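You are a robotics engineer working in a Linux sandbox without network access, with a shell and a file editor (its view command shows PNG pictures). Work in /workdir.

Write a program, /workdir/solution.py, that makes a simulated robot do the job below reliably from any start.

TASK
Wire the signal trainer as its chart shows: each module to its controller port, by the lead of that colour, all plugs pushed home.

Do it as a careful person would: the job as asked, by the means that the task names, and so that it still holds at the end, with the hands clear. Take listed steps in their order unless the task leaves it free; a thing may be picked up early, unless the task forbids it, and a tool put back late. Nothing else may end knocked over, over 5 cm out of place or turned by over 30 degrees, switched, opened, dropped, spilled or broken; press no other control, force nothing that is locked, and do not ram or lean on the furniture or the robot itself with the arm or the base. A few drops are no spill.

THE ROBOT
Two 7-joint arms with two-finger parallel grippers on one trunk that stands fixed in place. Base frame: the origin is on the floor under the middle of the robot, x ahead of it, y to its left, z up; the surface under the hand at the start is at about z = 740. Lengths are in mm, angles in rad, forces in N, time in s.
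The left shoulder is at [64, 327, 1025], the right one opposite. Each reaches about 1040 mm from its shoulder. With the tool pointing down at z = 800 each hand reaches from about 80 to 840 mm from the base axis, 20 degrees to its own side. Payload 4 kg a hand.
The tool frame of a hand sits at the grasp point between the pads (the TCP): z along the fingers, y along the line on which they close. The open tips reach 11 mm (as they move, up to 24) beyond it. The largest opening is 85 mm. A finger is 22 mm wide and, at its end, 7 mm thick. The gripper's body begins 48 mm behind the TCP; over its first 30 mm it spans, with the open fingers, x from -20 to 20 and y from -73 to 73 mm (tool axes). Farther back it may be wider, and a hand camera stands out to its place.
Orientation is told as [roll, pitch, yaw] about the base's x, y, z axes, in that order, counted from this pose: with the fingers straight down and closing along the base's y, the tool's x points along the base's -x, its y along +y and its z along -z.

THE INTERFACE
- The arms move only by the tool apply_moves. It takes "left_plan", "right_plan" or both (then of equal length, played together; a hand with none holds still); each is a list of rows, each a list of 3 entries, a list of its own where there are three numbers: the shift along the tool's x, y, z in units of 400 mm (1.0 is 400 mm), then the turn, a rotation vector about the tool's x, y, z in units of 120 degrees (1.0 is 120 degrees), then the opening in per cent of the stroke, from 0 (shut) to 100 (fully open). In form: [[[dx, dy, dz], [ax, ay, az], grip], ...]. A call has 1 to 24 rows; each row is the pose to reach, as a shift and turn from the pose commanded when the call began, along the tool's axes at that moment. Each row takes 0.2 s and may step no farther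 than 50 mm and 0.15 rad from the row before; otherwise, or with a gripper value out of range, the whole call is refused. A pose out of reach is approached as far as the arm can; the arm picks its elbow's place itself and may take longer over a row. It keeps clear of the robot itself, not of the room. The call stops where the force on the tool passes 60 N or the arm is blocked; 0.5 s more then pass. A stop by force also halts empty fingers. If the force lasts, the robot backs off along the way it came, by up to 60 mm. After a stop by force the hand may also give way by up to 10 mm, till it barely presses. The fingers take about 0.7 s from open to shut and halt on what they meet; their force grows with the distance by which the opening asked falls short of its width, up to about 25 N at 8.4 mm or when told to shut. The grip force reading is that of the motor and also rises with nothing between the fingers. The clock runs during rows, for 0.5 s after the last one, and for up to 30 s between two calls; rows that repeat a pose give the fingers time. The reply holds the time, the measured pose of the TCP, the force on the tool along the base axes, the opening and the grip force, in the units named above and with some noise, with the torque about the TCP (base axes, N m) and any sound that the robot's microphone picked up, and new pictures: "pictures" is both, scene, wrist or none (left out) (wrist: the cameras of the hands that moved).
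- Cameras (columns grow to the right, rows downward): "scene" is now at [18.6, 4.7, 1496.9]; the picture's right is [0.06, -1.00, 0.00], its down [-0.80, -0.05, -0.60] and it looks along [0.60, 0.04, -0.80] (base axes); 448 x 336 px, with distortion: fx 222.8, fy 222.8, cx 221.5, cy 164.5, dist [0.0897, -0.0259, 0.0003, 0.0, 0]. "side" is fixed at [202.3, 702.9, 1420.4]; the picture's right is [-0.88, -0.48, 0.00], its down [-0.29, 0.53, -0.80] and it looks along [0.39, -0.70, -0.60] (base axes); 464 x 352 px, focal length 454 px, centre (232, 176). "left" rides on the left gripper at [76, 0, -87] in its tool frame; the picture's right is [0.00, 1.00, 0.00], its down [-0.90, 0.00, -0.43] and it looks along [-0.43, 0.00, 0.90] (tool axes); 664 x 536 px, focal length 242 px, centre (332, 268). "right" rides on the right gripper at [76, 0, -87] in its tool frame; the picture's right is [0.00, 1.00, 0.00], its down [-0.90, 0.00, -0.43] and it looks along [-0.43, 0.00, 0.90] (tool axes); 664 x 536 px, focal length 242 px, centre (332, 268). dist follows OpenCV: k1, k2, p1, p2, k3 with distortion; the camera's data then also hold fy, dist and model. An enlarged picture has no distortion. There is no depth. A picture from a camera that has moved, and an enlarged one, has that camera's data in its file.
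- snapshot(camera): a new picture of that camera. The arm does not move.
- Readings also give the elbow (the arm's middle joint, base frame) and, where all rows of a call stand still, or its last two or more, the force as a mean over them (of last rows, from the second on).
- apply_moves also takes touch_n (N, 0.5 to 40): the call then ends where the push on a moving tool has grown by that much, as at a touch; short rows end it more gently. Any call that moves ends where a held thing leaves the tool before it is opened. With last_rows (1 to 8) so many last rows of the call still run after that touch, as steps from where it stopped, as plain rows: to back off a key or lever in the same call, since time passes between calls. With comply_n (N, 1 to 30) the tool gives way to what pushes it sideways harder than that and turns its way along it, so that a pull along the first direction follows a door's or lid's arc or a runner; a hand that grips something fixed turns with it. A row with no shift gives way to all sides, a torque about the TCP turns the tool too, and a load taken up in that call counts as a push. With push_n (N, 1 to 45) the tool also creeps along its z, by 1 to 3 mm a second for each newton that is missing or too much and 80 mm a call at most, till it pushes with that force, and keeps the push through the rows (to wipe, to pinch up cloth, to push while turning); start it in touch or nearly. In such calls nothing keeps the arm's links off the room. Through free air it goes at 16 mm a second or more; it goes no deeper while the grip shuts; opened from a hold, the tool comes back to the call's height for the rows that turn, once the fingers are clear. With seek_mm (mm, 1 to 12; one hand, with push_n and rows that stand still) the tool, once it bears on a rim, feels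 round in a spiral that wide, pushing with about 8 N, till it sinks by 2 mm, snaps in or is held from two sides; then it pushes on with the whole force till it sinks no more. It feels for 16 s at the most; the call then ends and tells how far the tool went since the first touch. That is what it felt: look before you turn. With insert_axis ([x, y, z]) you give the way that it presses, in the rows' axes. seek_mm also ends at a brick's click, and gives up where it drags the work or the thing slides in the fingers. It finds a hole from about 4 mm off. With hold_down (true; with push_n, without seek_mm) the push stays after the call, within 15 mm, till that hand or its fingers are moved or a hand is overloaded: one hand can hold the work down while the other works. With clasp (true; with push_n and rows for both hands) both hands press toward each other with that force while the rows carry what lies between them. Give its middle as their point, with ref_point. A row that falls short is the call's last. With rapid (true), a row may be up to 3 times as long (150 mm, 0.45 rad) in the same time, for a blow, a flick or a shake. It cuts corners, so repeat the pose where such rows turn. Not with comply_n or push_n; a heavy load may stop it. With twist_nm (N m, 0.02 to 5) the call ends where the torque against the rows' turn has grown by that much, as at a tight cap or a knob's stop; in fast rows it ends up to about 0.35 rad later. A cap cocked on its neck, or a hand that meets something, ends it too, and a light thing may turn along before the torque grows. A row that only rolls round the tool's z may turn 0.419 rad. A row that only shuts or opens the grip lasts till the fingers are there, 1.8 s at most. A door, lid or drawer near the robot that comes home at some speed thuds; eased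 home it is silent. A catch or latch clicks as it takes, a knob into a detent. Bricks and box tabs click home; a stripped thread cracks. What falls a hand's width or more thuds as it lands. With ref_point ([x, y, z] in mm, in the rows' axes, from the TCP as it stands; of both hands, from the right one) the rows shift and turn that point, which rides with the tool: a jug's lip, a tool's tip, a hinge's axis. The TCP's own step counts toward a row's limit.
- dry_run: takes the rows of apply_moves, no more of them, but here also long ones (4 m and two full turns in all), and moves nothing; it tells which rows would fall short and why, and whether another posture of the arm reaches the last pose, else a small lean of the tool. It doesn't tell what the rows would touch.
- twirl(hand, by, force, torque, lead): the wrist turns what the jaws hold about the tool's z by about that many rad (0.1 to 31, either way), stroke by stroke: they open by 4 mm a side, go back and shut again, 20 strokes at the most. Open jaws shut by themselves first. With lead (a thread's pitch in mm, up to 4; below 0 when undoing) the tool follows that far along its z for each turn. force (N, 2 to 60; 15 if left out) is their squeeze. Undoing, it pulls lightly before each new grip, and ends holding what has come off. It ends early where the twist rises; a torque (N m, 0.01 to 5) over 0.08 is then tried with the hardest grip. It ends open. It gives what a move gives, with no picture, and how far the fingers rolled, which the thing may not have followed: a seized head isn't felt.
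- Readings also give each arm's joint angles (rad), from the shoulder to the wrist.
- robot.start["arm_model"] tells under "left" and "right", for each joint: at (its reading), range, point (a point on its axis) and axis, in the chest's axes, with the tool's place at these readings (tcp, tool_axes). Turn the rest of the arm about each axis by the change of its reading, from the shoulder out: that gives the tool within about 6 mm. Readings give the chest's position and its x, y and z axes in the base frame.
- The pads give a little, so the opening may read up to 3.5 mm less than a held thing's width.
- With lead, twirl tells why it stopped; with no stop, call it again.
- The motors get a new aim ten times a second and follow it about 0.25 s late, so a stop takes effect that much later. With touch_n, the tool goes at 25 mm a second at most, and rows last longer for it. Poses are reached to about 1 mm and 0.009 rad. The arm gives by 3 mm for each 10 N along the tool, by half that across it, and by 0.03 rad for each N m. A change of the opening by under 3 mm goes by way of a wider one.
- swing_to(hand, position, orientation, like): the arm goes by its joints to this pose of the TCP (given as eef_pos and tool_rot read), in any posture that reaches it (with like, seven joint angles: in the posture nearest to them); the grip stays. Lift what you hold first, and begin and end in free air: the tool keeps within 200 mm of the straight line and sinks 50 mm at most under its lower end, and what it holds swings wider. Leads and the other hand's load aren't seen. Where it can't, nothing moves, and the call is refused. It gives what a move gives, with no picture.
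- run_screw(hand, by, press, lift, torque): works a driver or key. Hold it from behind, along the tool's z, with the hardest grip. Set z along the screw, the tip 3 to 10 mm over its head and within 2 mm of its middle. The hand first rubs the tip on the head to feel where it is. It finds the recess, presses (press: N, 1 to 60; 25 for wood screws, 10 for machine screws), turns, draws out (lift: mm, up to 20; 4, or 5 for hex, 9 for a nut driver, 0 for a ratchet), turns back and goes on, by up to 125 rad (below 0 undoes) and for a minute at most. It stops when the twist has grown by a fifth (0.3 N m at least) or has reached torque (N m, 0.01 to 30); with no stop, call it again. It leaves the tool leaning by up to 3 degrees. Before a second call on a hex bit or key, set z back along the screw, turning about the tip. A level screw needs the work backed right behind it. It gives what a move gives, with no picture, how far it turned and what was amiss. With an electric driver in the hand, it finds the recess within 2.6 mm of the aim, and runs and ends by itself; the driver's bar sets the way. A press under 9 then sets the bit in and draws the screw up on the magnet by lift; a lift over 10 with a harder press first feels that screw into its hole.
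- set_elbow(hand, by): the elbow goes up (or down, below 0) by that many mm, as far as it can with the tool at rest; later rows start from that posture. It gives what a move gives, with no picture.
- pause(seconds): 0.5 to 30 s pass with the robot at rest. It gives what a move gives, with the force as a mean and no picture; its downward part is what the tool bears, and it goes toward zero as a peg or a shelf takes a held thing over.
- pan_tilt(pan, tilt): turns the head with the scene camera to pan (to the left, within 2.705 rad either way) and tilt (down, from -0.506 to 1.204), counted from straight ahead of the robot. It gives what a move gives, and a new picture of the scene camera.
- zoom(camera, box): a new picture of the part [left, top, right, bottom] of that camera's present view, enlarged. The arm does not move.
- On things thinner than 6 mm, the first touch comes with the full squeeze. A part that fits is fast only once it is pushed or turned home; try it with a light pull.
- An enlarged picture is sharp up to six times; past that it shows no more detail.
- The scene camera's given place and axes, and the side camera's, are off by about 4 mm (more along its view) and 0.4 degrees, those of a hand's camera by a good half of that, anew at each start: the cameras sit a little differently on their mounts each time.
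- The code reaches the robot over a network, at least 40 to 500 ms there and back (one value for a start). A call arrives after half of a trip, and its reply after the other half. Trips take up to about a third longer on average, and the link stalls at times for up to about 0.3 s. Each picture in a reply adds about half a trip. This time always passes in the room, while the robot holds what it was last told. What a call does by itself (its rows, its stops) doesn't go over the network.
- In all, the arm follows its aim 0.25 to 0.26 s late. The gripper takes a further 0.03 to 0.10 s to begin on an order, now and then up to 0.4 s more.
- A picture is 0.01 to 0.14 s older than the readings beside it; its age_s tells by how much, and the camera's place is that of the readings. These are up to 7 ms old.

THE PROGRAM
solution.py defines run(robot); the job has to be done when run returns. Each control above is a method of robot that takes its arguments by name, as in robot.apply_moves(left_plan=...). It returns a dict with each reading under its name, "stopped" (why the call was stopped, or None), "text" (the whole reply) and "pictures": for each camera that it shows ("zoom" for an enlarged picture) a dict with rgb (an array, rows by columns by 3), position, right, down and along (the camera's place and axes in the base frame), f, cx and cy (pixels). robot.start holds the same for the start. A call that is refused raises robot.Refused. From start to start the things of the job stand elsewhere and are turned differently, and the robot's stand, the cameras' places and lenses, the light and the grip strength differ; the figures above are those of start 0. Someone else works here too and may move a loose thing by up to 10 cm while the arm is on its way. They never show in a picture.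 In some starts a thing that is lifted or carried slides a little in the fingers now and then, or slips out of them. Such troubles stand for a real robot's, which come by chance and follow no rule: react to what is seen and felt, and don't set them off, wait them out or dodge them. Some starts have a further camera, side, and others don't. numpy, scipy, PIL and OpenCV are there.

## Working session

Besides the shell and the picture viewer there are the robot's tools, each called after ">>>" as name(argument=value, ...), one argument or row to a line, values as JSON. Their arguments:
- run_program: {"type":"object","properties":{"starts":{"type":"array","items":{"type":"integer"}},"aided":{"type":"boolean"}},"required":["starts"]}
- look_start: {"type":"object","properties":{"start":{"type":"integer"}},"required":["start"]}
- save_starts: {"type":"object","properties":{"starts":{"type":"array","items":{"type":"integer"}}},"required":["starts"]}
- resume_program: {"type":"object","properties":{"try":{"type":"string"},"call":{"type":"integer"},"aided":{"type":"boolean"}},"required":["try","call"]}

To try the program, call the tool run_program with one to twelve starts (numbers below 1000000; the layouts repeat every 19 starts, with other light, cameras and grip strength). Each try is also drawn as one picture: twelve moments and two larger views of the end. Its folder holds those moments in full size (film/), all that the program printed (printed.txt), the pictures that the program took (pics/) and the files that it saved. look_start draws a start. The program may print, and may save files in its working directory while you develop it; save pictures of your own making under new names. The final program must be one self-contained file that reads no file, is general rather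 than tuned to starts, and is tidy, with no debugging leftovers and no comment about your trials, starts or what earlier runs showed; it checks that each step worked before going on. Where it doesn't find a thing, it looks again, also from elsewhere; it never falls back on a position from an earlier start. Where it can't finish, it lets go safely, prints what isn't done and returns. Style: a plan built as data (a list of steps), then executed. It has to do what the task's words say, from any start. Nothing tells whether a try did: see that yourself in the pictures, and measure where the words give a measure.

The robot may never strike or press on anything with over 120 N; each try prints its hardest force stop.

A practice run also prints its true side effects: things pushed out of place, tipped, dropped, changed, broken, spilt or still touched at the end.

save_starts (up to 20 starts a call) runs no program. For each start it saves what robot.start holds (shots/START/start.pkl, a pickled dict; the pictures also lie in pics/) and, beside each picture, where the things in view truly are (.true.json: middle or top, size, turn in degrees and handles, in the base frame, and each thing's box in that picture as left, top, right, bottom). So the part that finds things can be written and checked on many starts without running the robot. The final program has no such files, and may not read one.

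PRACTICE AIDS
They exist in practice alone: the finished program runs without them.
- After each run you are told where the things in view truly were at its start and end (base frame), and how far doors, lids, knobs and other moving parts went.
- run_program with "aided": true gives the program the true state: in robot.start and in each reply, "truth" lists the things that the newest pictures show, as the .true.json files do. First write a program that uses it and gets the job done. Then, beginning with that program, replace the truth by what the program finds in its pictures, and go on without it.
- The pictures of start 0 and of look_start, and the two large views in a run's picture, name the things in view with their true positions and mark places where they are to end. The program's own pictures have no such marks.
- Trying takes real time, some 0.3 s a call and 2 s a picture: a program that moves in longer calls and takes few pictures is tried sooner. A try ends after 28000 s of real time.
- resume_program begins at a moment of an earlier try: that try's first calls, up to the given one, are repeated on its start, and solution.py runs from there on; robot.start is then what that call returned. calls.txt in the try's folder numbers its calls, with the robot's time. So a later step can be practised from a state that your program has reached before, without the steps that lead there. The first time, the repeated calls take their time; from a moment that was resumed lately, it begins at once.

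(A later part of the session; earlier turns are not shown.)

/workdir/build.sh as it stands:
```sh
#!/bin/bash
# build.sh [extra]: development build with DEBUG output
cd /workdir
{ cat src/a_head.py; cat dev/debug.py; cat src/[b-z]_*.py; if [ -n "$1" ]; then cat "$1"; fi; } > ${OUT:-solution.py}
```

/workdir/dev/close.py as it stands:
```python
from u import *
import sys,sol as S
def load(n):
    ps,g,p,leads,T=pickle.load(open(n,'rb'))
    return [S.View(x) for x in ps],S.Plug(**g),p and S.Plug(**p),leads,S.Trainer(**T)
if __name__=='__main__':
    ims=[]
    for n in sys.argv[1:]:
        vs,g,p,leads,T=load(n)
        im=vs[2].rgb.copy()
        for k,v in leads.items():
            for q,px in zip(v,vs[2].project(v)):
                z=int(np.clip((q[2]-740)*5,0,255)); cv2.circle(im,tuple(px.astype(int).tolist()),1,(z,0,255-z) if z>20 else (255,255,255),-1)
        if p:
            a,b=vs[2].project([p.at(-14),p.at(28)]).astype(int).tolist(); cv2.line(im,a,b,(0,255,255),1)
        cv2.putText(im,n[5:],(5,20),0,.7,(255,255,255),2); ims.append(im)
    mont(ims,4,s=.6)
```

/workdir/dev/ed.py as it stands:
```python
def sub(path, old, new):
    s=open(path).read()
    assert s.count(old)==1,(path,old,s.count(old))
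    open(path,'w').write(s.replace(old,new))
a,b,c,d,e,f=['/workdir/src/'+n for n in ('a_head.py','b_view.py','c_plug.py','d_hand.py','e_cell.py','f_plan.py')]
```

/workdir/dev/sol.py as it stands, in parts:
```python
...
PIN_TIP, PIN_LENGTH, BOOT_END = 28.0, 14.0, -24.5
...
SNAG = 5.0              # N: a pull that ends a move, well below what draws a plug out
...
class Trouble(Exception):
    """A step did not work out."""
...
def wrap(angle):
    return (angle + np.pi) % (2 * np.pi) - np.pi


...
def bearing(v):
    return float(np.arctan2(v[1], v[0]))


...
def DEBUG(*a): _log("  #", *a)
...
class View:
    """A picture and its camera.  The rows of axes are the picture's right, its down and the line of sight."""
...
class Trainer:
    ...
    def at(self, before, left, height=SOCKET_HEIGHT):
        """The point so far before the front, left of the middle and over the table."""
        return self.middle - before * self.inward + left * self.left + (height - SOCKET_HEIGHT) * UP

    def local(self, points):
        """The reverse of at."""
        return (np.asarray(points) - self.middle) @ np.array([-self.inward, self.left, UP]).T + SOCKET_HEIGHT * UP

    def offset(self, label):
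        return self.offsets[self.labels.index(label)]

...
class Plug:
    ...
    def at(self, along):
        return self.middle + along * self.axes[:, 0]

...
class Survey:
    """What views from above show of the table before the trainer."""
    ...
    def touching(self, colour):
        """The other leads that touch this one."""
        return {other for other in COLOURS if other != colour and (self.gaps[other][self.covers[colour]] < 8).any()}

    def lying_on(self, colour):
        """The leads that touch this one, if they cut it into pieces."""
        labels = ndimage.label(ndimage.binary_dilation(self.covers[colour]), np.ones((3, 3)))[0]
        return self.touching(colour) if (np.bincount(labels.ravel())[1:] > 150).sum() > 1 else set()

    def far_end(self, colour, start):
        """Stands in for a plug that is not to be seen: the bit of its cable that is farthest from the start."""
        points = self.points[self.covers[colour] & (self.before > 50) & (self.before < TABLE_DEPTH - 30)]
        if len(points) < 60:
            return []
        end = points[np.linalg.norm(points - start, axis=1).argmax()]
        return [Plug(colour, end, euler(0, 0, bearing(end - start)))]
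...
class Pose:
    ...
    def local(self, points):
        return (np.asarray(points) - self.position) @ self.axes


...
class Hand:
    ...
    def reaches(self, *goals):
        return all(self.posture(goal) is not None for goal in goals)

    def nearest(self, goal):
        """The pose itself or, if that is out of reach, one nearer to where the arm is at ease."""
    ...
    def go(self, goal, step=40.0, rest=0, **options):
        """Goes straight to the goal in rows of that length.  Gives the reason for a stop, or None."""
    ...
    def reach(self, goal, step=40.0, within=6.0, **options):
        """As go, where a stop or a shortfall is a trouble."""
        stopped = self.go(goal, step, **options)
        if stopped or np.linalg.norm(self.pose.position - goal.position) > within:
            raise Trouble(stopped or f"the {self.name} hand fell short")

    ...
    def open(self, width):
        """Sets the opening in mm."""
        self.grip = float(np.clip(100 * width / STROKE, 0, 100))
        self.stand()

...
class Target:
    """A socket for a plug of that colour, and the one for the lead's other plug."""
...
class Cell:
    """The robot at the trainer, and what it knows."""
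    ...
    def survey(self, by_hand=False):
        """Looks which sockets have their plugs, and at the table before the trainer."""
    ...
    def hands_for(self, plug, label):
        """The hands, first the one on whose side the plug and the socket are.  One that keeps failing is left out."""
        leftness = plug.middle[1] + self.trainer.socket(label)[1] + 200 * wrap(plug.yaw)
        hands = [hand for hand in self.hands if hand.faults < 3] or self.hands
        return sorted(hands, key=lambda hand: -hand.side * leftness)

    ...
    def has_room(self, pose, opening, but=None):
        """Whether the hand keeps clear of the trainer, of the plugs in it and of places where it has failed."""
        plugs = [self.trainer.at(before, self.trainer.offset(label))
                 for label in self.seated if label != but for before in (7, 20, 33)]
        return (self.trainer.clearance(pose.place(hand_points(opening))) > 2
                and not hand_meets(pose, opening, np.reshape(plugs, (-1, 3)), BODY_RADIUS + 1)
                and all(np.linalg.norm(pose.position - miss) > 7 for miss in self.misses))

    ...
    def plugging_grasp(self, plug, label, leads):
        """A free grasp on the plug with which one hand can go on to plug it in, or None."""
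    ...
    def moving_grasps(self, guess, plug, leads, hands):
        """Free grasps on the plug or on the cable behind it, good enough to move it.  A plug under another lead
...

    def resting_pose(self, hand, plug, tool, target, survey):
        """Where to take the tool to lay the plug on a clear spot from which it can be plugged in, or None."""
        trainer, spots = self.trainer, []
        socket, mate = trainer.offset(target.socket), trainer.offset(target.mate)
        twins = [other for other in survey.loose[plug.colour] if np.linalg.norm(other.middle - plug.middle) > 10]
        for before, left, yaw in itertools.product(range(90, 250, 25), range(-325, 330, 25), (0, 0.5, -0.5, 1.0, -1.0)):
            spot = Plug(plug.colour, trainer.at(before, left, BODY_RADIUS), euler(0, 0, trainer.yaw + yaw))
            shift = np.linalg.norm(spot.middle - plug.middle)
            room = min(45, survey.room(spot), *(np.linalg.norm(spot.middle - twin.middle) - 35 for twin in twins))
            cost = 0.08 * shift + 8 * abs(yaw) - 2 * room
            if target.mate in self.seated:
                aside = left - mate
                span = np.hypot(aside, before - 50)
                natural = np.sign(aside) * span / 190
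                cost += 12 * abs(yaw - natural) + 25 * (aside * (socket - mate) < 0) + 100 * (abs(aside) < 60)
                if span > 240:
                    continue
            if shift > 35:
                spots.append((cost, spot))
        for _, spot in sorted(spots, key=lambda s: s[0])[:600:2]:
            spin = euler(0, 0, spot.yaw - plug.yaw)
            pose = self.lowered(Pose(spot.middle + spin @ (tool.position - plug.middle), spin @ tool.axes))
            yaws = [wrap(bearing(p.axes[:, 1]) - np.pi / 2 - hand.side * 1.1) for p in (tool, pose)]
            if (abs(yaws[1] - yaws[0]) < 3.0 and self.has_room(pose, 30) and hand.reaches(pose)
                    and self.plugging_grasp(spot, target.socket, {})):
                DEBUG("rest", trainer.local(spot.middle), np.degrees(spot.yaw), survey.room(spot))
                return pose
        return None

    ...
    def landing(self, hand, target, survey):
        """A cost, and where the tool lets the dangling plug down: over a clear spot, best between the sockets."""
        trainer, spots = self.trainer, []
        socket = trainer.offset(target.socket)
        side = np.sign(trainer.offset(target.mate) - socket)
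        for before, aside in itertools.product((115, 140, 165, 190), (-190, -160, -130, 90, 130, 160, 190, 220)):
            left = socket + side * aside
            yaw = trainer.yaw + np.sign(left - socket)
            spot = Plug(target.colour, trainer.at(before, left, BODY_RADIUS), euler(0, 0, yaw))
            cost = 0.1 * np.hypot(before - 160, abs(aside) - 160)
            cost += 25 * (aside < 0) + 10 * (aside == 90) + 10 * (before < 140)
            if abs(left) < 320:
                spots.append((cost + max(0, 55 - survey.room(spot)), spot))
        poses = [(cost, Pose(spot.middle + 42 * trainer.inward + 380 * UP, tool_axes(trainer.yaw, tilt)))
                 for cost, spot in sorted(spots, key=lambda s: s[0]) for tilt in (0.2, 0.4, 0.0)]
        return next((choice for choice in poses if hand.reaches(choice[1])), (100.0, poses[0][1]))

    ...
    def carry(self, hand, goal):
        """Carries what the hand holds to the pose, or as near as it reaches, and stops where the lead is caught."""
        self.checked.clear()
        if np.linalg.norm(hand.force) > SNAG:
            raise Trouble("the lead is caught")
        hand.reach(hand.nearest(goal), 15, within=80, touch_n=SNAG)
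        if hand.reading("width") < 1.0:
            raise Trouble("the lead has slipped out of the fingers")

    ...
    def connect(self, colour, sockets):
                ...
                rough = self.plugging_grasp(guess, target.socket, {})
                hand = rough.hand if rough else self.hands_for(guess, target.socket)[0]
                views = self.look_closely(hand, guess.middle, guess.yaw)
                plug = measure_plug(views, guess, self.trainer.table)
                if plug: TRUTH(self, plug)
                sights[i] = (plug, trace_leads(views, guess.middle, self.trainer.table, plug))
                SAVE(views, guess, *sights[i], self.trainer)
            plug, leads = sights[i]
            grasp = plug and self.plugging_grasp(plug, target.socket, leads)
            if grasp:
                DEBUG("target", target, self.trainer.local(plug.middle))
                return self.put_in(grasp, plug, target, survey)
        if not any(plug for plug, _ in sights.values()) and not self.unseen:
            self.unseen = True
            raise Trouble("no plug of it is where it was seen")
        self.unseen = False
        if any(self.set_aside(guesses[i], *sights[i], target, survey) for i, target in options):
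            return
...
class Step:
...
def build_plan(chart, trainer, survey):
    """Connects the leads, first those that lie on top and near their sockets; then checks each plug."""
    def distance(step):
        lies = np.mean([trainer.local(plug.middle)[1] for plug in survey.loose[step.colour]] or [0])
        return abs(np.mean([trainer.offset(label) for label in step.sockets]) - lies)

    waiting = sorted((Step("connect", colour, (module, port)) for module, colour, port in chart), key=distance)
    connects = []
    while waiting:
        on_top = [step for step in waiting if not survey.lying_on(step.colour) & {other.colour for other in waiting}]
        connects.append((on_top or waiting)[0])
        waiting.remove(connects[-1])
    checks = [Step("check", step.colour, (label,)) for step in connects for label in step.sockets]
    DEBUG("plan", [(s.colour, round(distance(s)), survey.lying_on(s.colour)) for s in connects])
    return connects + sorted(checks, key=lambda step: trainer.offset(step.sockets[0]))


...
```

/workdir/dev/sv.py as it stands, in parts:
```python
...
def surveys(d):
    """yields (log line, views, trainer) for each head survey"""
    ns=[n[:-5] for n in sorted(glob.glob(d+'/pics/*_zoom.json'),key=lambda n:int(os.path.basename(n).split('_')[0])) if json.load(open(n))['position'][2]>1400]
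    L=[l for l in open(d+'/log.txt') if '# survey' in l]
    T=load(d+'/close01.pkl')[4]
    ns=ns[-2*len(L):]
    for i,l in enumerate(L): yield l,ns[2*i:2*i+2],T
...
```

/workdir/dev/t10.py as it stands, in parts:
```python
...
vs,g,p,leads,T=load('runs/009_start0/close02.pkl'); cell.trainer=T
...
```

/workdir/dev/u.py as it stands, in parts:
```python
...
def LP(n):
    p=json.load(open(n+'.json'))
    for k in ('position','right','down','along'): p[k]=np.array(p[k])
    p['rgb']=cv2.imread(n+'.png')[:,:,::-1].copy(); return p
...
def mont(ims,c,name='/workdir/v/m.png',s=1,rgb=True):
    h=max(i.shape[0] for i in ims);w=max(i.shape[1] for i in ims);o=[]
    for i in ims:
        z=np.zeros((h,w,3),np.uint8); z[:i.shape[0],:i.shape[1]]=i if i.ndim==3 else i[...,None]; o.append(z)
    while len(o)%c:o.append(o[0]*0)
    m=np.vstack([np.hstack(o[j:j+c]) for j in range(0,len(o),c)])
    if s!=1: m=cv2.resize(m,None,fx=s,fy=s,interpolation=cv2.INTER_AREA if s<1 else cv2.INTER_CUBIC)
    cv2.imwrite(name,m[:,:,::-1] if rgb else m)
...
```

View /workdir/v/m.png

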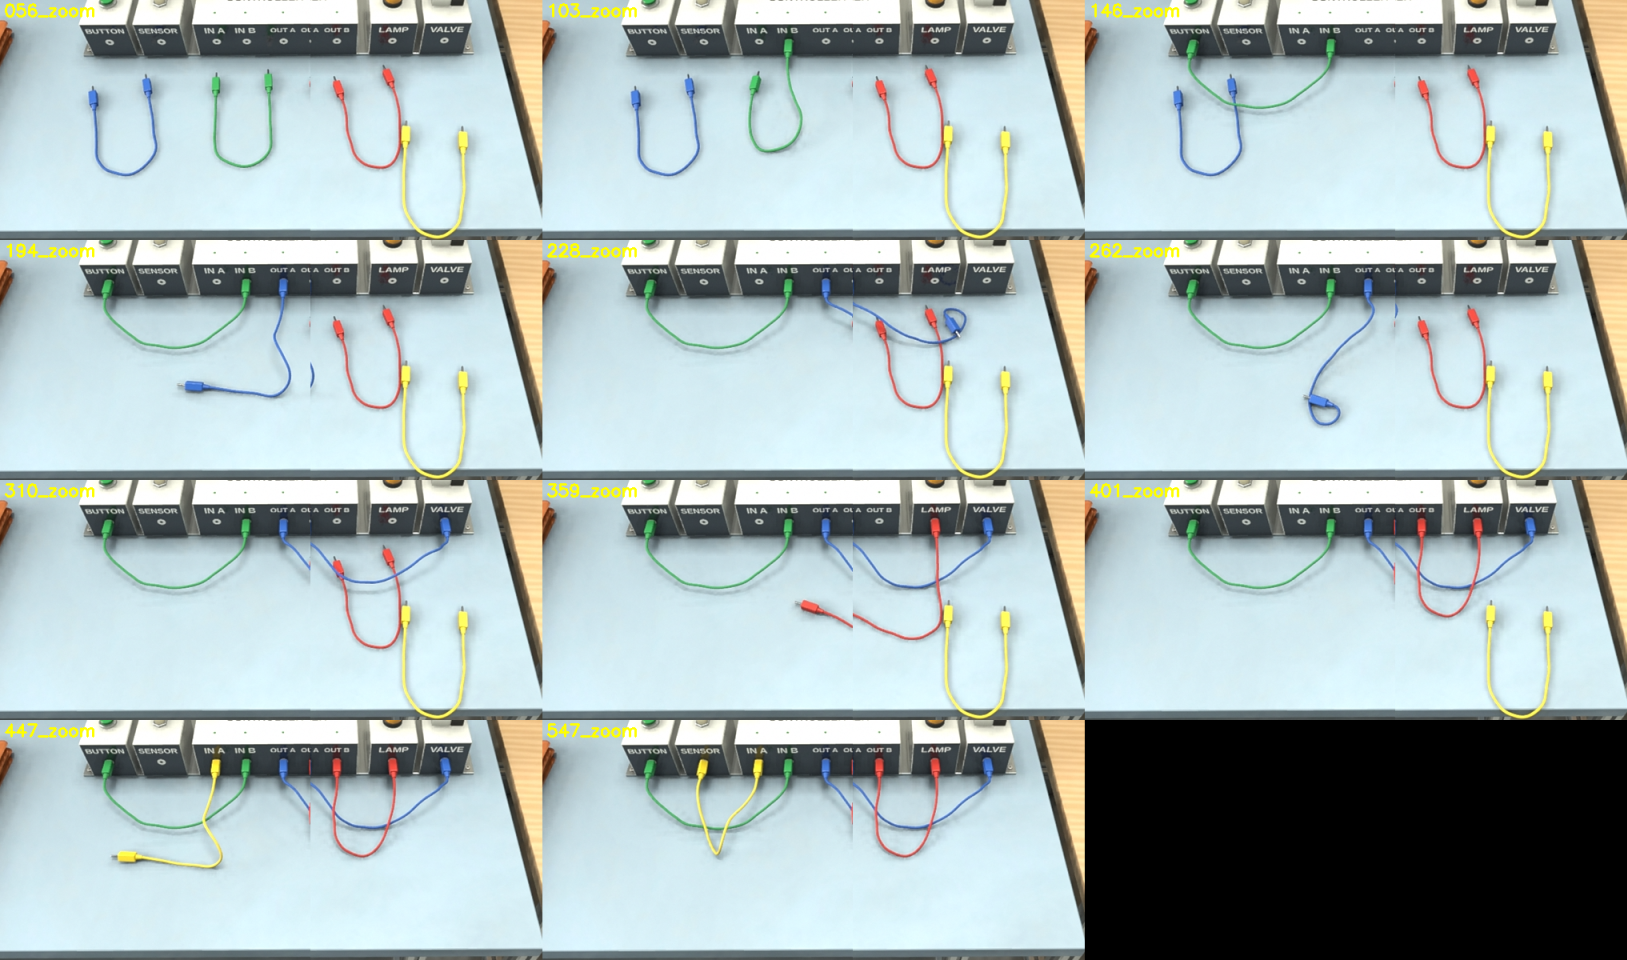

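```bash
cd /workdir && ./py - <<'E'
from ed import *
sub(c,'''    def far_end(self, colour, start):''','''    def turning(self, plug, start, outward):
        """By how much the lead turns on its way from start, which it leaves at that bearing, to the loose plug."""
        chord = plug.at(BOOT_END) - start
        cable = self.points[self.covers[plug.colour]] - start
        bulge = 0.8 * np.sign(np.cross(cable, chord)[:, 2].sum())     # tells which way round a hairpin goes
        return wrap(bearing(chord) - outward) + wrap(plug.yaw - bearing(chord) - bulge) + bulge

    def far_end(self, colour, start):''')
sub(e,'''    def resting_pose(self, hand, plug, tool, target, survey):
        """Where to take the tool to lay the plug on a clear spot from which it can be plugged in, or None."""
        trainer, spots = self.trainer, []
        socket, mate = trainer.offset(target.socket), trainer.offset(target.mate)
        twins = [other for other in survey.loose[plug.colour] if np.linalg.norm(other.middle - plug.middle) > 10]
        for before, left, yaw in itertools.product(range(90, 250, 25), range(-325, 330, 25), (0, 0.5, -0.5, 1.0, -1.0)):
''','''    def turn_to_go(self, plug, target, survey):
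        """How far the plug has to be turned to face the trainer.  A lead's second plug has to go the way round
        that leaves a plain bow: the other way draws a loop into the cable."""
        trainer = self.trainer
        if target.mate not in self.seated:
            return wrap(trainer.yaw - plug.yaw)
        socket, mate = trainer.offset(target.socket), trainer.offset(target.mate)
        return np.pi * np.sign(mate - socket) - survey.turning(plug, trainer.at(45, mate), trainer.yaw + np.pi)

    def resting_pose(self, hand, plug, tool, target, survey):
        """Where to take the tool to lay the plug on a clear spot from which it can be plugged in, or None.
        A plug that has to be turned by more than a hand can do is brought part of the way."""
        trainer, spots = self.trainer, []
        socket, mate = trainer.offset(target.socket), trainer.offset(target.mate)
        twins = [other for other in survey.loose[plug.colour] if np.linalg.norm(other.middle - plug.middle) > 10]
        to_go = self.turn_to_go(plug, target, survey)
        final = [yaw for yaw in (0, 0.5, -0.5, 1.0, -1.0) if abs(to_go + yaw) < 2.9]
        yaws = final or [np.sign(to_go) * part - to_go for part in (2.85, 2.4, 1.9)]
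        for before, left, yaw in itertools.product(range(90, 250, 25), range(-325, 330, 25), yaws):
''')
sub(e,'''                aside = left - mate
                span = np.hypot(aside, before - 50)
                natural = np.sign(aside) * span / 190
                cost += 12 * abs(yaw - natural) + 25 * (aside * (socket - mate) < 0) + 100 * (abs(aside) < 60)
                if span > 240:
                    continue
''','''                side, span = np.sign(socket - mate), np.hypot(left - mate, before - 50)
                cost += 12 * abs(yaw - side * span / 190)
                if span > 240 or side * (left - mate) < 60:
                    continue
''')
sub(e,'''            yaws = [wrap(bearing(p.axes[:, 1]) - np.pi / 2 - hand.side * 1.1) for p in (tool, pose)]
            if (abs(yaws[1] - yaws[0]) < 3.0 and self.has_room(pose, 30) and hand.reaches(pose)
                    and self.plugging_grasp(spot, target.socket, {})):
''','''            wrist = [wrap(bearing(p.axes[:, 1]) - np.pi / 2 - hand.side * 1.1) for p in (tool, pose)]
            if (abs(wrist[1] - wrist[0]) < 3.0 and self.has_room(pose, 30) and hand.reaches(pose)
                    and (not final or self.plugging_grasp(spot, target.socket, {}))):
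''')
sub(e,'''(-190, -160, -130, 90, 130, 160, 190, 220)''','''(90, 130, 160, 190, 220)''')
sub(e,'''over a clear spot, best between the sockets."""''','''over a clear spot toward its own socket."""''')
sub(e,'''            cost = 0.1 * np.hypot(before - 160, abs(aside) - 160)
            cost += 25 * (aside < 0) + 10 * (aside == 90) + 10 * (before < 140)
''','''            cost = 0.1 * np.hypot(before - 160, aside - 160) + 10 * (aside == 90) + 10 * (before < 140)
''')
sub(e,'''        """Carries what the hand holds to the pose, or as near as it reaches, and stops where the lead is caught."""
        self.checked.clear()
        if np.linalg.norm(hand.force) > SNAG:
            raise Trouble("the lead is caught")
        hand.reach(hand.nearest(goal), 15, within=80, touch_n=SNAG)
''','''        """Carries what the hand holds to the pose, or as near as it reaches.  Goes back if the lead is caught."""
        self.checked.clear()
        start = hand.pose
        try:
            if np.linalg.norm(hand.force) > SNAG:
                raise Trouble("the lead is caught")
            hand.reach(hand.nearest(goal), 15, within=80, touch_n=SNAG)
        except Trouble:
            hand.go(start, 15, touch_n=SNAG)
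            raise
''')
sub(e,'''            grasp = plug and self.plugging_grasp(plug, target.socket, leads)
''','''            if plug: DEBUG("to go", np.degrees(self.turn_to_go(plug, target, survey)))
            direct = plug and abs(self.turn_to_go(plug, target, survey)) <= np.pi
            grasp = direct and self.plugging_grasp(plug, target.socket, leads)
''')
sub(f,'''        on_top = [step for step in waiting if not survey.lying_on(step.colour) & {other.colour for other in waiting}]
''','''        on_top = [step for step in waiting if not any(survey.lies_under(step.colour, other.colour) for other in waiting)]
''')
sub(f,'''    DEBUG("plan", [(s.colour, round(distance(s)), survey.lying_on(s.colour)) for s in connects])''','''    DEBUG("plan", [(s.colour, round(distance(s)), survey.touching(s.colour), survey.is_cut(s.colour)) for s in connects])''')
sub(c,'''    def lying_on(self, colour):
        """The leads that touch this one, if they cut it into pieces."""
        labels = ndimage.label(ndimage.binary_dilation(self.covers[colour]), np.ones((3, 3)))[0]
        return self.touching(colour) if (np.bincount(labels.ravel())[1:] > 150).sum() > 1 else set()
''','''    def is_cut(self, colour):
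        """Whether the lead is seen in pieces."""
        labels = ndimage.label(ndimage.binary_dilation(self.covers[colour]), np.ones((3, 3)))[0]
        return (np.bincount(labels.ravel())[1:] > 150).sum() > 1

    def lies_under(self, colour, other):
        return other in self.touching(colour) and self.is_cut(colour) and not self.is_cut(other)
''')
E
cat dev/release.py; OUT=dev/sol.py ./build.sh && ./py dev/t10.py | tail -8
```

```text
import glob, re, ast, sys
parts=[open(n).read().strip('\n') for n in sorted(glob.glob('/workdir/src/*.py'))]
lines=[l for l in '\n\n\n'.join(parts).split('\n') if not re.search(r'\b(DEBUG\d?|TRUTH|PIC|SAVE)\(',l)]
text='\n'.join(lines)+'\n'
tree=ast.parse(text)
used={n.id for n in ast.walk(tree) if isinstance(n,ast.Name) and isinstance(n.ctx,ast.Load)}|{n.attr for n in ast.walk(tree) if isinstance(n,ast.Attribute) and isinstance(n.ctx,ast.Load)}
for n in ast.walk(tree):
    names=[]
    if isinstance(n,(ast.FunctionDef,ast.ClassDef)): names=[n.name]
    elif isinstance(n,ast.alias): names=[n.asname or n.name]
    elif isinstance(n,ast.Name) and isinstance(n.ctx,ast.Store): names=[n.id]
    elif isinstance(n,ast.Attribute) and isinstance(n.ctx,ast.Store): names=[n.attr]
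    for x in names:
        if x not in used and not x.startswith('_'): print('unused',x)
    if isinstance(n,ast.FunctionDef):
        loads={m.id for m in ast.walk(n) if isinstance(m,ast.Name) and isinstance(m.ctx,ast.Load)}
        stores={m.id for m in ast.walk(n) if isinstance(m,ast.Name) and isinstance(m.ctx,ast.Store)}|{a.arg for a in n.args.args}|{m.name for m in ast.walk(n) if isinstance(m,ast.ExceptHandler) and m.name}
        if stores-loads-{'_','self'}: print('unused in',n.name,stores-loads-{'_','self'})
for i,l in enumerate(lines):
    if len(l)>120: print('long',i+1,len(l))
open(sys.argv[1],'w').write(text); print(len(lines),'lines')
       [-0.88,  0.43,  0.18],
       [-0.2 ,  0.  , -0.98]]))
left 3.6 Pose(position=array([526.56, 312.27, 769.74]), axes=array([[ 0.91, -0.37,  0.18],
       [-0.36, -0.93, -0.07],
       [ 0.2 ,  0.  , -0.98]]))
1.382354736328125 [Plug(colour='green', middle=array([419.89, -31.01, 745.9 ]), axes=array([[-0.86,  0.5 ,  0.  ],
       [-0.5 , -0.86, -0.  ],
       [-0.  ,  0.  ,  1.  ]]))]
```

```bash
cd /workdir && ./py - <<'E'
from ed import *
sub(e,'''            hand.go(start, 15, touch_n=SNAG)
            raise
''','''            if hand.go(start, 15, touch_n=SNAG) and np.linalg.norm(hand.force) < SNAG:    # stopped by the slackening
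                hand.go(start, 15, touch_n=SNAG)
            raise
''')
sub(f,'''        on_top = [step for step in waiting if not any(survey.lies_under(step.colour, other.colour) for other in waiting)]
''','''        on_top = [step for step in waiting
                  if not any(survey.lies_under(step.colour, other.colour) for other in waiting)]
''')
E
cat > dev/x_wrong.py <<'E'
_landing = Cell.landing
def _l(self, hand, target, survey):
    o = self.trainer.offset
    if abs(o(target.socket)) > 200:
        cost, pose = _landing(self, hand, target, survey)
        return cost + 60, pose
    return _landing(self, hand, Target(target.colour, target.socket, "VALVE" if o(target.mate) > o(target.socket) else "BUTTON"), survey)
Cell.landing = _l
E
cat > dev/t11.py <<'E'
from close import *
import time
class Rb: pass
r=Rb(); r.start=pickle.load(open('/workdir/shots/3/start.pkl','rb')); cell=S.Cell(r)
vs,g,p,leads,T=load('runs/014_start22/close02.pkl'); cell.trainer=T
views=[S.View(LP('runs/018_start60/pics/%s_zoom'%n)) for n in ('209','210')]
cell.seated={'IN B':'green','BUTTON':'green','OUT A':'blue'}
sv=S.Survey(views,T,cell.seated)
pl=sv.loose['blue'][0]; t=S.Target('blue','VALVE','OUT A')
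print(T.local(pl.middle),np.degrees(pl.yaw),np.degrees(cell.turn_to_go(pl,t,sv)))
S.DEBUG=print
t0=time.time()
for gr in S.itertools.islice(cell.moving_grasps(pl,pl,{c:np.zeros((0,3)) for c in S.COLOURS},cell.hands_for(pl,'VALVE')),4):
    po=cell.resting_pose(gr.hand,pl,gr.pose,t,sv)
    print(gr.hand.name,gr.width,np.degrees(S.bearing(gr.pose.axes[:,1])-np.pi/2),po and T.local(po.position),time.time()-t0)
E
OUT=dev/sol.py ./build.sh && ./py dev/t11.py
```

```text
[192.9  116.02   6.35] 89.99999999999999 270.0487507092062
left 12.7 90.0 None 2.7311041355133057
right 12.7 90.0 None 2.9064106941223145
rest [ 240.   -150.      6.35] -132.49012916860244 25.80697580112788
left 12.7 -90.00000000000001 [ 237.3  -147.05   28.  ] 3.0774500370025635
rest [ 240.   -150.      6.35] -132.49012916860244 25.80697580112788
right 12.7 -90.00000000000001 [ 237.3  -147.05   28.  ] 3.2466955184936523
```

```bash
cd /workdir && ./build.sh dev/x_wrong.py
```

```text
(no output)
```

>>> run_program(
  starts=[60,68,0,5,14,9],
)

```text
start 60: the program ran to its end; ended at 1063 s after 500 calls; force stops 0; side effects: none; picture: runs/019_start60/film.png
truly, at the start (base frame, mm): blue lead middle [320.0, 304.0, 743.0]; blue plug middle [395.0, 383.0, 746.0], turned -68.0 degrees; blue plug middle [430.0, 300.0, 746.0], turned -68.0 degrees; green lead middle [303.0, 184.0, 743.0]; green plug middle [412.0, 189.0, 746.0], turned -112.0 degrees; green plug middle [379.0, 105.0, 746.0], turned -112.0 degrees; red lead middle [269.0, -95.0, 744.0]; red plug middle [329.0, -3.0, 746.0], turned -55.0 degrees; red plug middle [379.0, -77.0, 747.0], turned -58.0 degrees; yellow lead middle [362.0, -102.0, 743.0]; yellow plug middle [463.0, -58.0, 746.0], turned -91.0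 degrees; yellow plug middle [462.0, -148.0, 746.0], turned -89.0 degrees; folded orange t-shirt middle [424.0, 678.0, 769.0], turned -89.0 degrees; folded orange t-shirt middle [431.0, 681.0, 749.0], turned -91.0 degrees
truly, at the end (base frame, mm): blue lead middle [409.0, -80.0, 773.0]; blue plug middle [488.0, 38.0, 785.0], turned -90.0 degrees; blue plug middle [488.0, -200.0, 785.0], turned -90.0 degrees; green lead middle [410.0, 221.0, 768.0]; green plug middle [488.0, 340.0, 785.0], turned -90.0 degrees; green plug middle [488.0, 102.0, 785.0], turned -91.0 degrees; red lead middle [391.0, -63.0, 763.0]; red plug middle [488.0, -14.0, 785.0], turned -90.0 degrees; red plug middle [488.0, -110.0, 785.0], turned -90.0 degrees; yellow lead middle [406.0, 192.0, 782.0]; yellow plug middle [488.0, 250.0, 785.0], turned 149.0 degrees; yellow plug middle [488.0, 154.0, 785.0], turned -90.0 degrees; folded orange t-shirt middle [424.0, 678.0, 769.0], turned -89.0 degrees; turret middle [500.0, -600.0, 775.0], turned -90.0 degrees; folded orange t-shirt middle [431.0, 681.0, 749.0], turned -91.0 degrees; elbow housing middle [600.0, -597.0, 785.0], turned -90.0 degrees
all leads are connected and all plugs are home

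start 68: the program ran to its end; ended at 1054 s after 482 calls; force stops 0; side effects: none; picture: runs/019_start68/film.png
truly, at the start (base frame, mm): blue lead middle [476.0, 288.0, 743.0]; blue plug middle [559.0, 359.0, 746.0], turned -74.0 degrees; blue plug middle [584.0, 272.0, 746.0], turned -74.0 degrees; green lead middle [490.0, 102.0, 743.0]; green plug middle [586.0, 154.0, 746.0], turned -86.0 degrees; green plug middle [593.0, 64.0, 746.0], turned -86.0 degrees; red lead middle [491.0, -75.0, 743.0]; red plug middle [578.0, -15.0, 746.0], turned -74.0 degrees; red plug middle [602.0, -102.0, 746.0], turned -74.0 degrees; yellow lead middle [380.0, -155.0, 743.0]; yellow plug middle [485.0, -122.0, 746.0], turned -97.0 degrees; yellow plug middle [474.0, -212.0, 746.0], turned -97.0 degrees
truly, at the end (base frame, mm): blue lead middle [576.0, -75.0, 786.0]; blue plug middle [638.0, 38.0, 785.0], turned -90.0 degrees; blue plug middle [638.0, -200.0, 785.0], turned -51.0 degrees; green lead middle [562.0, 221.0, 765.0]; green plug middle [638.0, 340.0, 785.0], turned -89.0 degrees; green plug middle [638.0, 102.0, 785.0], turned -91.0 degrees; red lead middle [542.0, -52.0, 764.0]; red plug middle [638.0, -14.0, 785.0], turned -90.0 degrees; red plug middle [638.0, -110.0, 785.0], turned -90.0 degrees; yellow lead middle [557.0, 226.0, 776.0]; yellow plug middle [638.0, 154.0, 785.0], turned -90.0 degrees; yellow plug middle [638.0, 250.0, 785.0], turned 90.0 degrees; folded orange t-shirt middle [574.0, 678.0, 769.0], turned -89.0 degrees; folded orange t-shirt middle [581.0, 681.0, 749.0], turned -91.0 degrees; turret middle [650.0, -600.0, 775.0], turned -90.0 degrees
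all leads are connected and all plugs are home

start 0: the program ran to its end; ended at 1507 s after 609 calls; force stops 0; side effects: none; picture: runs/019_start0/film.png
truly, at the start (base frame, mm): blue lead middle [419.0, 191.0, 743.0]; blue plug middle [511.0, 250.0, 746.0], turned -81.0 degrees; blue plug middle [525.0, 161.0, 746.0], turned -81.0 degrees; green lead middle [470.0, 5.0, 746.0]; green plug middle [535.0, 78.0, 747.0], turned -76.0 degrees; green plug middle [592.0, -2.0, 746.0], turned -74.0 degrees; red lead middle [464.0, 7.0, 743.0]; red plug middle [569.0, 41.0, 746.0], turned -97.0 degrees; red plug middle [558.0, -48.0, 746.0], turned -96.0 degrees; yellow lead middle [454.0, -194.0, 743.0]; yellow plug middle [545.0, -134.0, 746.0], turned -81.0 degrees; yellow plug middle [560.0, -223.0, 746.0], turned -81.0 degrees
truly, at the end (base frame, mm): blue lead middle [562.0, -80.0, 765.0]; blue plug middle [638.0, 38.0, 785.0], turned -89.0 degrees; blue plug middle [638.0, -200.0, 785.0], turned -91.0 degrees; green lead middle [570.0, 225.0, 763.0]; green plug middle [638.0, 102.0, 785.0], turned -90.0 degrees; green plug middle [638.0, 340.0, 785.0], turned -117.0 degrees; red lead middle [555.0, -51.0, 786.0]; red plug middle [638.0, -14.0, 785.0], turned -90.0 degrees; red plug middle [638.0, -110.0, 785.0], turned 133.0 degrees; yellow lead middle [578.0, 173.0, 768.0]; yellow plug middle [638.0, 154.0, 785.0], turned -90.0 degrees; yellow plug middle [638.0, 250.0, 785.0], turned -90.0 degrees; folded orange t-shirt middle [573.0, 678.0, 769.0], turned -89.0 degrees; folded orange t-shirt middle [580.0, 681.0, 749.0], turned -91.0 degrees; turret middle [650.0, -600.0, 775.0], turned -90.0 degrees
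all leads are connected and all plugs are home

start 5: the program ran to its end; ended at 1173 s after 501 calls; force stops 0; side effects: none; picture: runs/019_start5/film.png
truly, at the start (base frame, mm): blue lead middle [342.0, 272.0, 743.0]; blue plug middle [408.0, 359.0, 746.0], turned -61.0 degrees; blue plug middle [451.0, 281.0, 746.0], turned -61.0 degrees; green lead middle [323.0, 128.0, 743.0]; green plug middle [419.0, 182.0, 746.0], turned -85.0 degrees; green plug middle [427.0, 92.0, 746.0], turned -85.0 degrees; red lead middle [256.0, 34.0, 743.0]; red plug middle [365.0, 47.0, 746.0], turned -108.0 degrees; red plug middle [338.0, -39.0, 746.0], turned -108.0 degrees; yellow lead middle [343.0, -229.0, 743.0]; yellow plug middle [445.0, -188.0, 746.0], turned -92.0 degrees; yellow plug middle [442.0, -278.0, 746.0], turned -92.0 degrees; folded orange t-shirt middle [424.0, 678.0, 769.0], turned -89.0 degrees
truly, at the end (base frame, mm): blue lead middle [424.0, -75.0, 785.0]; blue plug middle [488.0, 38.0, 785.0], turned -90.0 degrees; blue plug middle [488.0, -200.0, 785.0], turned 96.0 degrees; green lead middle [410.0, 221.0, 767.0]; green plug middle [488.0, 340.0, 785.0], turned -89.0 degrees; green plug middle [488.0, 102.0, 785.0], turned -91.0 degrees; red lead middle [391.0, -62.0, 764.0]; red plug middle [488.0, -14.0, 785.0], turned -90.0 degrees; red plug middle [488.0, -110.0, 785.0], turned -90.0 degrees; yellow lead middle [404.0, 190.0, 783.0]; yellow plug middle [488.0, 250.0, 785.0], turned 32.0 degrees; yellow plug middle [488.0, 154.0, 785.0], turned -90.0 degrees; folded orange t-shirt middle [424.0, 678.0, 769.0], turned -89.0 degrees; turret middle [500.0, -600.0, 775.0], turned -90.0 degrees; folded orange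 t-shirt middle [431.0, 681.0, 749.0], turned -91.0 degrees; elbow housing middle [600.0, -597.0, 785.0], turned -90.0 degrees
all leads are connected and all plugs are home

start 14: the program ran to its end; ended at 1040 s after 494 calls; force stops 0; side effects: none; picture: runs/019_start14/film.png
truly, at the start (base frame, mm): blue lead middle [387.0, 283.0, 743.0]; blue plug middle [493.0, 311.0, 746.0], turned -100.0 degrees; blue plug middle [478.0, 222.0, 746.0], turned -100.0 degrees; green lead middle [370.0, 55.0, 743.0]; green plug middle [479.0, 66.0, 746.0], turned -109.0 degrees; green plug middle [451.0, -20.0, 746.0], turned -109.0 degrees; red lead middle [330.0, -101.0, 743.0]; red plug middle [440.0, -97.0, 746.0], turned -112.0 degrees; red plug middle [406.0, -180.0, 746.0], turned -112.0 degrees; yellow lead middle [394.0, -310.0, 743.0]; yellow plug middle [481.0, -243.0, 746.0], turned -77.0 degrees; yellow plug middle [502.0, -331.0, 746.0], turned -77.0 degrees
truly, at the end (base frame, mm): blue lead middle [470.0, -174.0, 786.0]; blue plug middle [538.0, -62.0, 785.0], turned -90.0 degrees; blue plug middle [538.0, -300.0, 785.0], turned 90.0 degrees; green lead middle [464.0, 121.0, 762.0]; green plug middle [538.0, 240.0, 785.0], turned -90.0 degrees; green plug middle [538.0, 2.0, 785.0], turned -90.0 degrees; red lead middle [441.0, -162.0, 764.0]; red plug middle [538.0, -114.0, 785.0], turned -90.0 degrees; red plug middle [538.0, -210.0, 785.0], turned -90.0 degrees; yellow lead middle [467.0, 129.0, 764.0]; yellow plug middle [538.0, 54.0, 785.0], turned -90.0 degrees; yellow plug middle [538.0, 150.0, 785.0], turned -90.0 degrees; folded orange t-shirt middle [473.0, 578.0, 769.0], turned -89.0 degrees; folded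 orange t-shirt middle [480.0, 581.0, 749.0], turned -91.0 degrees; turret middle [550.0, -700.0, 775.0], turned -90.0 degrees; elbow housing middle [650.0, -697.0, 785.0], turned -90.0 degrees
all leads are connected and all plugs are home

start 9: the program ran to its end; ended at 1021 s after 478 calls; force stops 0; side effects: none; picture: runs/019_start9/film.png
truly, at the start (base frame, mm): blue lead middle [447.0, 247.0, 743.0]; blue plug middle [503.0, 341.0, 746.0], turned -55.0 degrees; blue plug middle [555.0, 267.0, 746.0], turned -55.0 degrees; green lead middle [437.0, 120.0, 743.0]; green plug middle [508.0, 204.0, 746.0], turned -64.0 degrees; green plug middle [547.0, 123.0, 746.0], turned -64.0 degrees; red lead middle [391.0, -19.0, 743.0]; red plug middle [475.0, 52.0, 746.0], turned -74.0 degrees; red plug middle [500.0, -34.0, 746.0], turned -74.0 degrees; yellow lead middle [453.0, -142.0, 743.0]; yellow plug middle [544.0, -81.0, 746.0], turned -81.0 degrees; yellow plug middle [559.0, -170.0, 746.0], turned -81.0 degrees; folded orange t-shirt middle [573.0, 678.0, 769.0], turned -89.0 degrees; folded orange t-shirt middle [580.0, 681.0, 749.0], turned -91.0 degrees
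truly, at the end (base frame, mm): blue lead middle [571.0, -73.0, 786.0]; blue plug middle [638.0, 38.0, 785.0], turned -90.0 degrees; blue plug middle [638.0, -200.0, 785.0], turned 89.0 degrees; green lead middle [560.0, 221.0, 770.0]; green plug middle [638.0, 340.0, 785.0], turned -90.0 degrees; green plug middle [638.0, 102.0, 785.0], turned -91.0 degrees; red lead middle [541.0, -62.0, 764.0]; red plug middle [638.0, -14.0, 785.0], turned -90.0 degrees; red plug middle [638.0, -110.0, 785.0], turned -90.0 degrees; yellow lead middle [590.0, 200.0, 769.0]; yellow plug middle [638.0, 250.0, 785.0], turned -90.0 degrees; yellow plug middle [638.0, 154.0, 785.0], turned -90.0 degrees; folded orange t-shirt middle [573.0, 678.0, 769.0], turned -89.0 degrees; folded orange t-shirt middle [580.0, 681.0, 749.0], turned -91.0 degrees; turret middle [650.0, -600.0, 775.0], turned -90.0 degrees
all leads are connected and all plugs are home
```

```bash
cd /workdir; for d in runs/019*; do echo $d; grep -h "# \(to go\|rest\|set aside\|TROUBLE\|target\|plan\|failed\|hooked\)" $d/log.txt | sed 's/Target(colour=//; s/  # //' | cut -c1-130 | awk '{printf "%s | ", $0} END{print ""}' | sed 's/\(to go -\?[0-9]*\)\.[0-9]*/\1/g; s/\.[0-9]\+//g; s/  */ /g'; done; ./py - <<'E'
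from u import *
ims=[]
for d in sorted(glob.glob('runs/019*')):
    ns=[n[:-5] for n in sorted(glob.glob(d+'/pics/*_zoom.json'),key=lambda n:int(os.path.basename(n).split('_')[0])) if json.load(open(n))['position'][2]>1400][-2:]
    a,b=ns
    im=np.hstack([LP(b)['rgb'][:220,120:],LP(a)['rgb'][:220,90:330]]); cv2.putText(im,d[9:],(5,200),0,0.7,(255,255,0),2); ims.append(im)
mont(ims,2,s=1.5)
E
```

```text
runs/019_start0
plan [('green', 182, {'red', 'yellow'}, np.False_), ('blue', 288, set(), np.False_), ('yellow', 382, {'red', 'green'}, np.False_), | to go -13 | target 'green', socket='IN B', mate='BUTTON') [116 7 6] | to go -273 | rest [140. 250. 6] 135 47 | set aside left 12 24 [-2 5 18] | to go -149 | target 'green', socket='BUTTON', mate='IN B') [138 249 7] | to go -12 | target 'blue', socket='OUT A', mate='VALVE') [141 186 8] | to go 273 | rest [ 240. -175. 6] -136 42 | set aside right 12 24 [-2 -5 18] | to go 102 | target 'blue', socket='VALVE', mate='OUT A') [ 239 -172 7] | to go -9 | target 'yellow', socket='SENSOR', mate='IN A') [ 92 -293 6] | to go 289 | rest [215. 100. 6] 179 100 | set aside left 12 24 [-5 -6 18] | to go 217 | rest [190. 75. 6] -57 71 | set aside left 12 24 [ 2 -6 18] | to go 100 | target 'yellow', socket='IN A', mate='SENSOR') [230 71 7 ] | to go 7 | to go 7 | to go 6 | to go 6 | rest [115. -0. 6] 0 47 | set aside left 3 15 [-34 3 18] | to go 2 | target 'red', socket='OUT B', mate='LAMP') [114 -0 8] | to go 273 | rest [ 240. -150. 6] -110 117 | set aside right 12 24 [-2 -6 18] | to go 154 | target 'red', socket='LAMP', mate='OUT B') [ 240 -141 7 ] | 
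runs/019_start14
plan [('red', 23, set(), np.False_), ('green', 98, set(), np.False_), ('yellow', 390, set(), np.False_), ('blue', 449, set(), np.F | to go 22 | target 'red', socket='OUT B', mate='LAMP') [112 -67 6] | to go 46 | target 'red', socket='LAMP', mate='OUT B') [ 138 -172 7] | to go 18 | target 'green', socket='IN B', mate='BUTTON') [102 10 6] | to go 1 | target 'green', socket='BUTTON', mate='IN B') [ 66 100 8] | to go -13 | target 'yellow', socket='IN A', mate='SENSOR') [ 70 -213 6] | to go -278 | rest [240. 150. 6] 115 112 | set aside right 12 24 [-1 3 18] | to go -161 | target 'yellow', socket='SENSOR', mate='IN A') [261 140 8] | to go 9 | target 'blue', socket='OUT A', mate='VALVE') [ 58 340 6 ] | to go 272 | rest [ 240. -100. 6] -109 73 | set aside left 12 24 [ 0 -5 18] | to go 172 | target 'blue', socket='VALVE', mate='OUT A') [243 -98 7] | 
runs/019_start5
plan [('red', 67, {'green'}, np.False_), ('green', 83, {'red'}, np.False_), ('blue', 400, set(), np.False_), ('yellow', 433, set() | to go 17 | target 'red', socket='LAMP', mate='OUT B') [ 164 -108 7] | to go -52 | target 'red', socket='OUT B', mate='LAMP') [128 -20 7] | to go -5 | target 'green', socket='IN B', mate='BUTTON') [74 22 6] | to go -11 | target 'green', socket='BUTTON', mate='IN B') [ 80 116 8. ] | to go -28 | target 'blue', socket='OUT A', mate='VALVE') [ 93 288 5] | to go 272 | rest [ 240. -100. 6] -109 75 | set aside left 12 24 [-4 -5 18] | to go 166 | target 'blue', socket='VALVE', mate='OUT A') [244 -98 6] | to go 2 | target 'yellow', socket='IN A', mate='SENSOR') [ 61 -347 6] | to go -269 | rest [240. 150. 6] 106 119 | set aside right 12 24 [-3 5 18] | to go -152 | target 'yellow', socket='SENSOR', mate='IN A') [243 150 6 ] | 
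runs/019_start60
plan [('red', 20, {'yellow'}, np.True_), ('green', 73, set(), np.False_), ('yellow', 305, {'red'}, np.True_), ('blue', 425, set(), | to go -31 | target 'red', socket='LAMP', mate='OUT B') [ 122 -147 6] | to go -63 | target 'red', socket='OUT B', mate='LAMP') [170 -65 6] | to go 21 | target 'green', socket='IN B', mate='BUTTON') [122 35 6] | to go -15 | target 'green', socket='BUTTON', mate='IN B') [ 82 123 7] | to go -0 | target 'yellow', socket='IN A', mate='SENSOR') [ 39 -217 6] | to go -268 | rest [240. 150. 6] 130 38 | set aside right 12 24 [-2 5 18] | to go -169 | target 'yellow', socket='SENSOR', mate='IN A') [245 146 7] | to go -22 | target 'blue', socket='OUT A', mate='VALVE') [106 312 6] | to go 276 | rest [ 240. -100. 6] -113 74 | set aside left 12 24 [-1 -6 18] | to go 109 | target 'blue', socket='VALVE', mate='OUT A') [ 244 -103 8] | 
runs/019_start68
plan [('red', 3, {'yellow'}, np.False_), ('green', 111, set(), np.False_), ('yellow', 369, {'red'}, np.True_), ('blue', 397, set() | to go -15 | target 'red', socket='LAMP', mate='OUT B') [ 50 -172 7] | to go -17 | target 'red', socket='OUT B', mate='LAMP') [ 72 -83 7] | to go -4 | target 'green', socket='IN B', mate='BUTTON') [58 -5 7] | to go 6 | target 'green', socket='BUTTON', mate='IN B') [63 88 8] | to go 7 | target 'yellow', socket='IN A', mate='SENSOR') [ 166 -191 7] | to go -300 | rest [165. 150. 6] -168 19 | set aside right 12 24 [-2 5 18] | to go -161 | target 'yellow', socket='SENSOR', mate='IN A') [180 130 8] | to go -16 | target 'blue', socket='OUT A', mate='VALVE') [ 91 287 7] | to go 257 | rest [ 240. -100. 6] -94 71 | set aside right 12 24 [ 2 -3 18] | to go 128 | target 'blue', socket='VALVE', mate='OUT A') [ 246 -101 8] | 
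runs/019_start9
plan [('green', 57, set(), np.False_), ('red', 71, set(), np.False_), ('yellow', 328, set(), np.False_), ('blue', 385, set(), np.F | to go -26 | target 'green', socket='IN B', mate='BUTTON') [105 52 7 ] | to go -47 | target 'green', socket='BUTTON', mate='IN B') [141 142 7] | to go -16 | target 'red', socket='LAMP', mate='OUT B') [ 151 -105 6] | to go -70 | target 'red', socket='OUT B', mate='LAMP') [171 -15 8] | to go -9 | target 'yellow', socket='IN A', mate='SENSOR') [ 92 -240 6 ] | to go -257 | rest [190. 175. 6] 93 17 | set aside right 12 24 [ 0 2 18] | to go -129 | target 'yellow', socket='SENSOR', mate='IN A') [190 178 7] | to go -35 | target 'blue', socket='OUT A', mate='VALVE') [148 269 5] | to go 273 | rest [ 240. -100. 6] -110 74 | set aside right 12 24 [-3 -5 18] | to go 172 | target 'blue', socket='VALVE', mate='OUT A') [238 -98 7] | 
```

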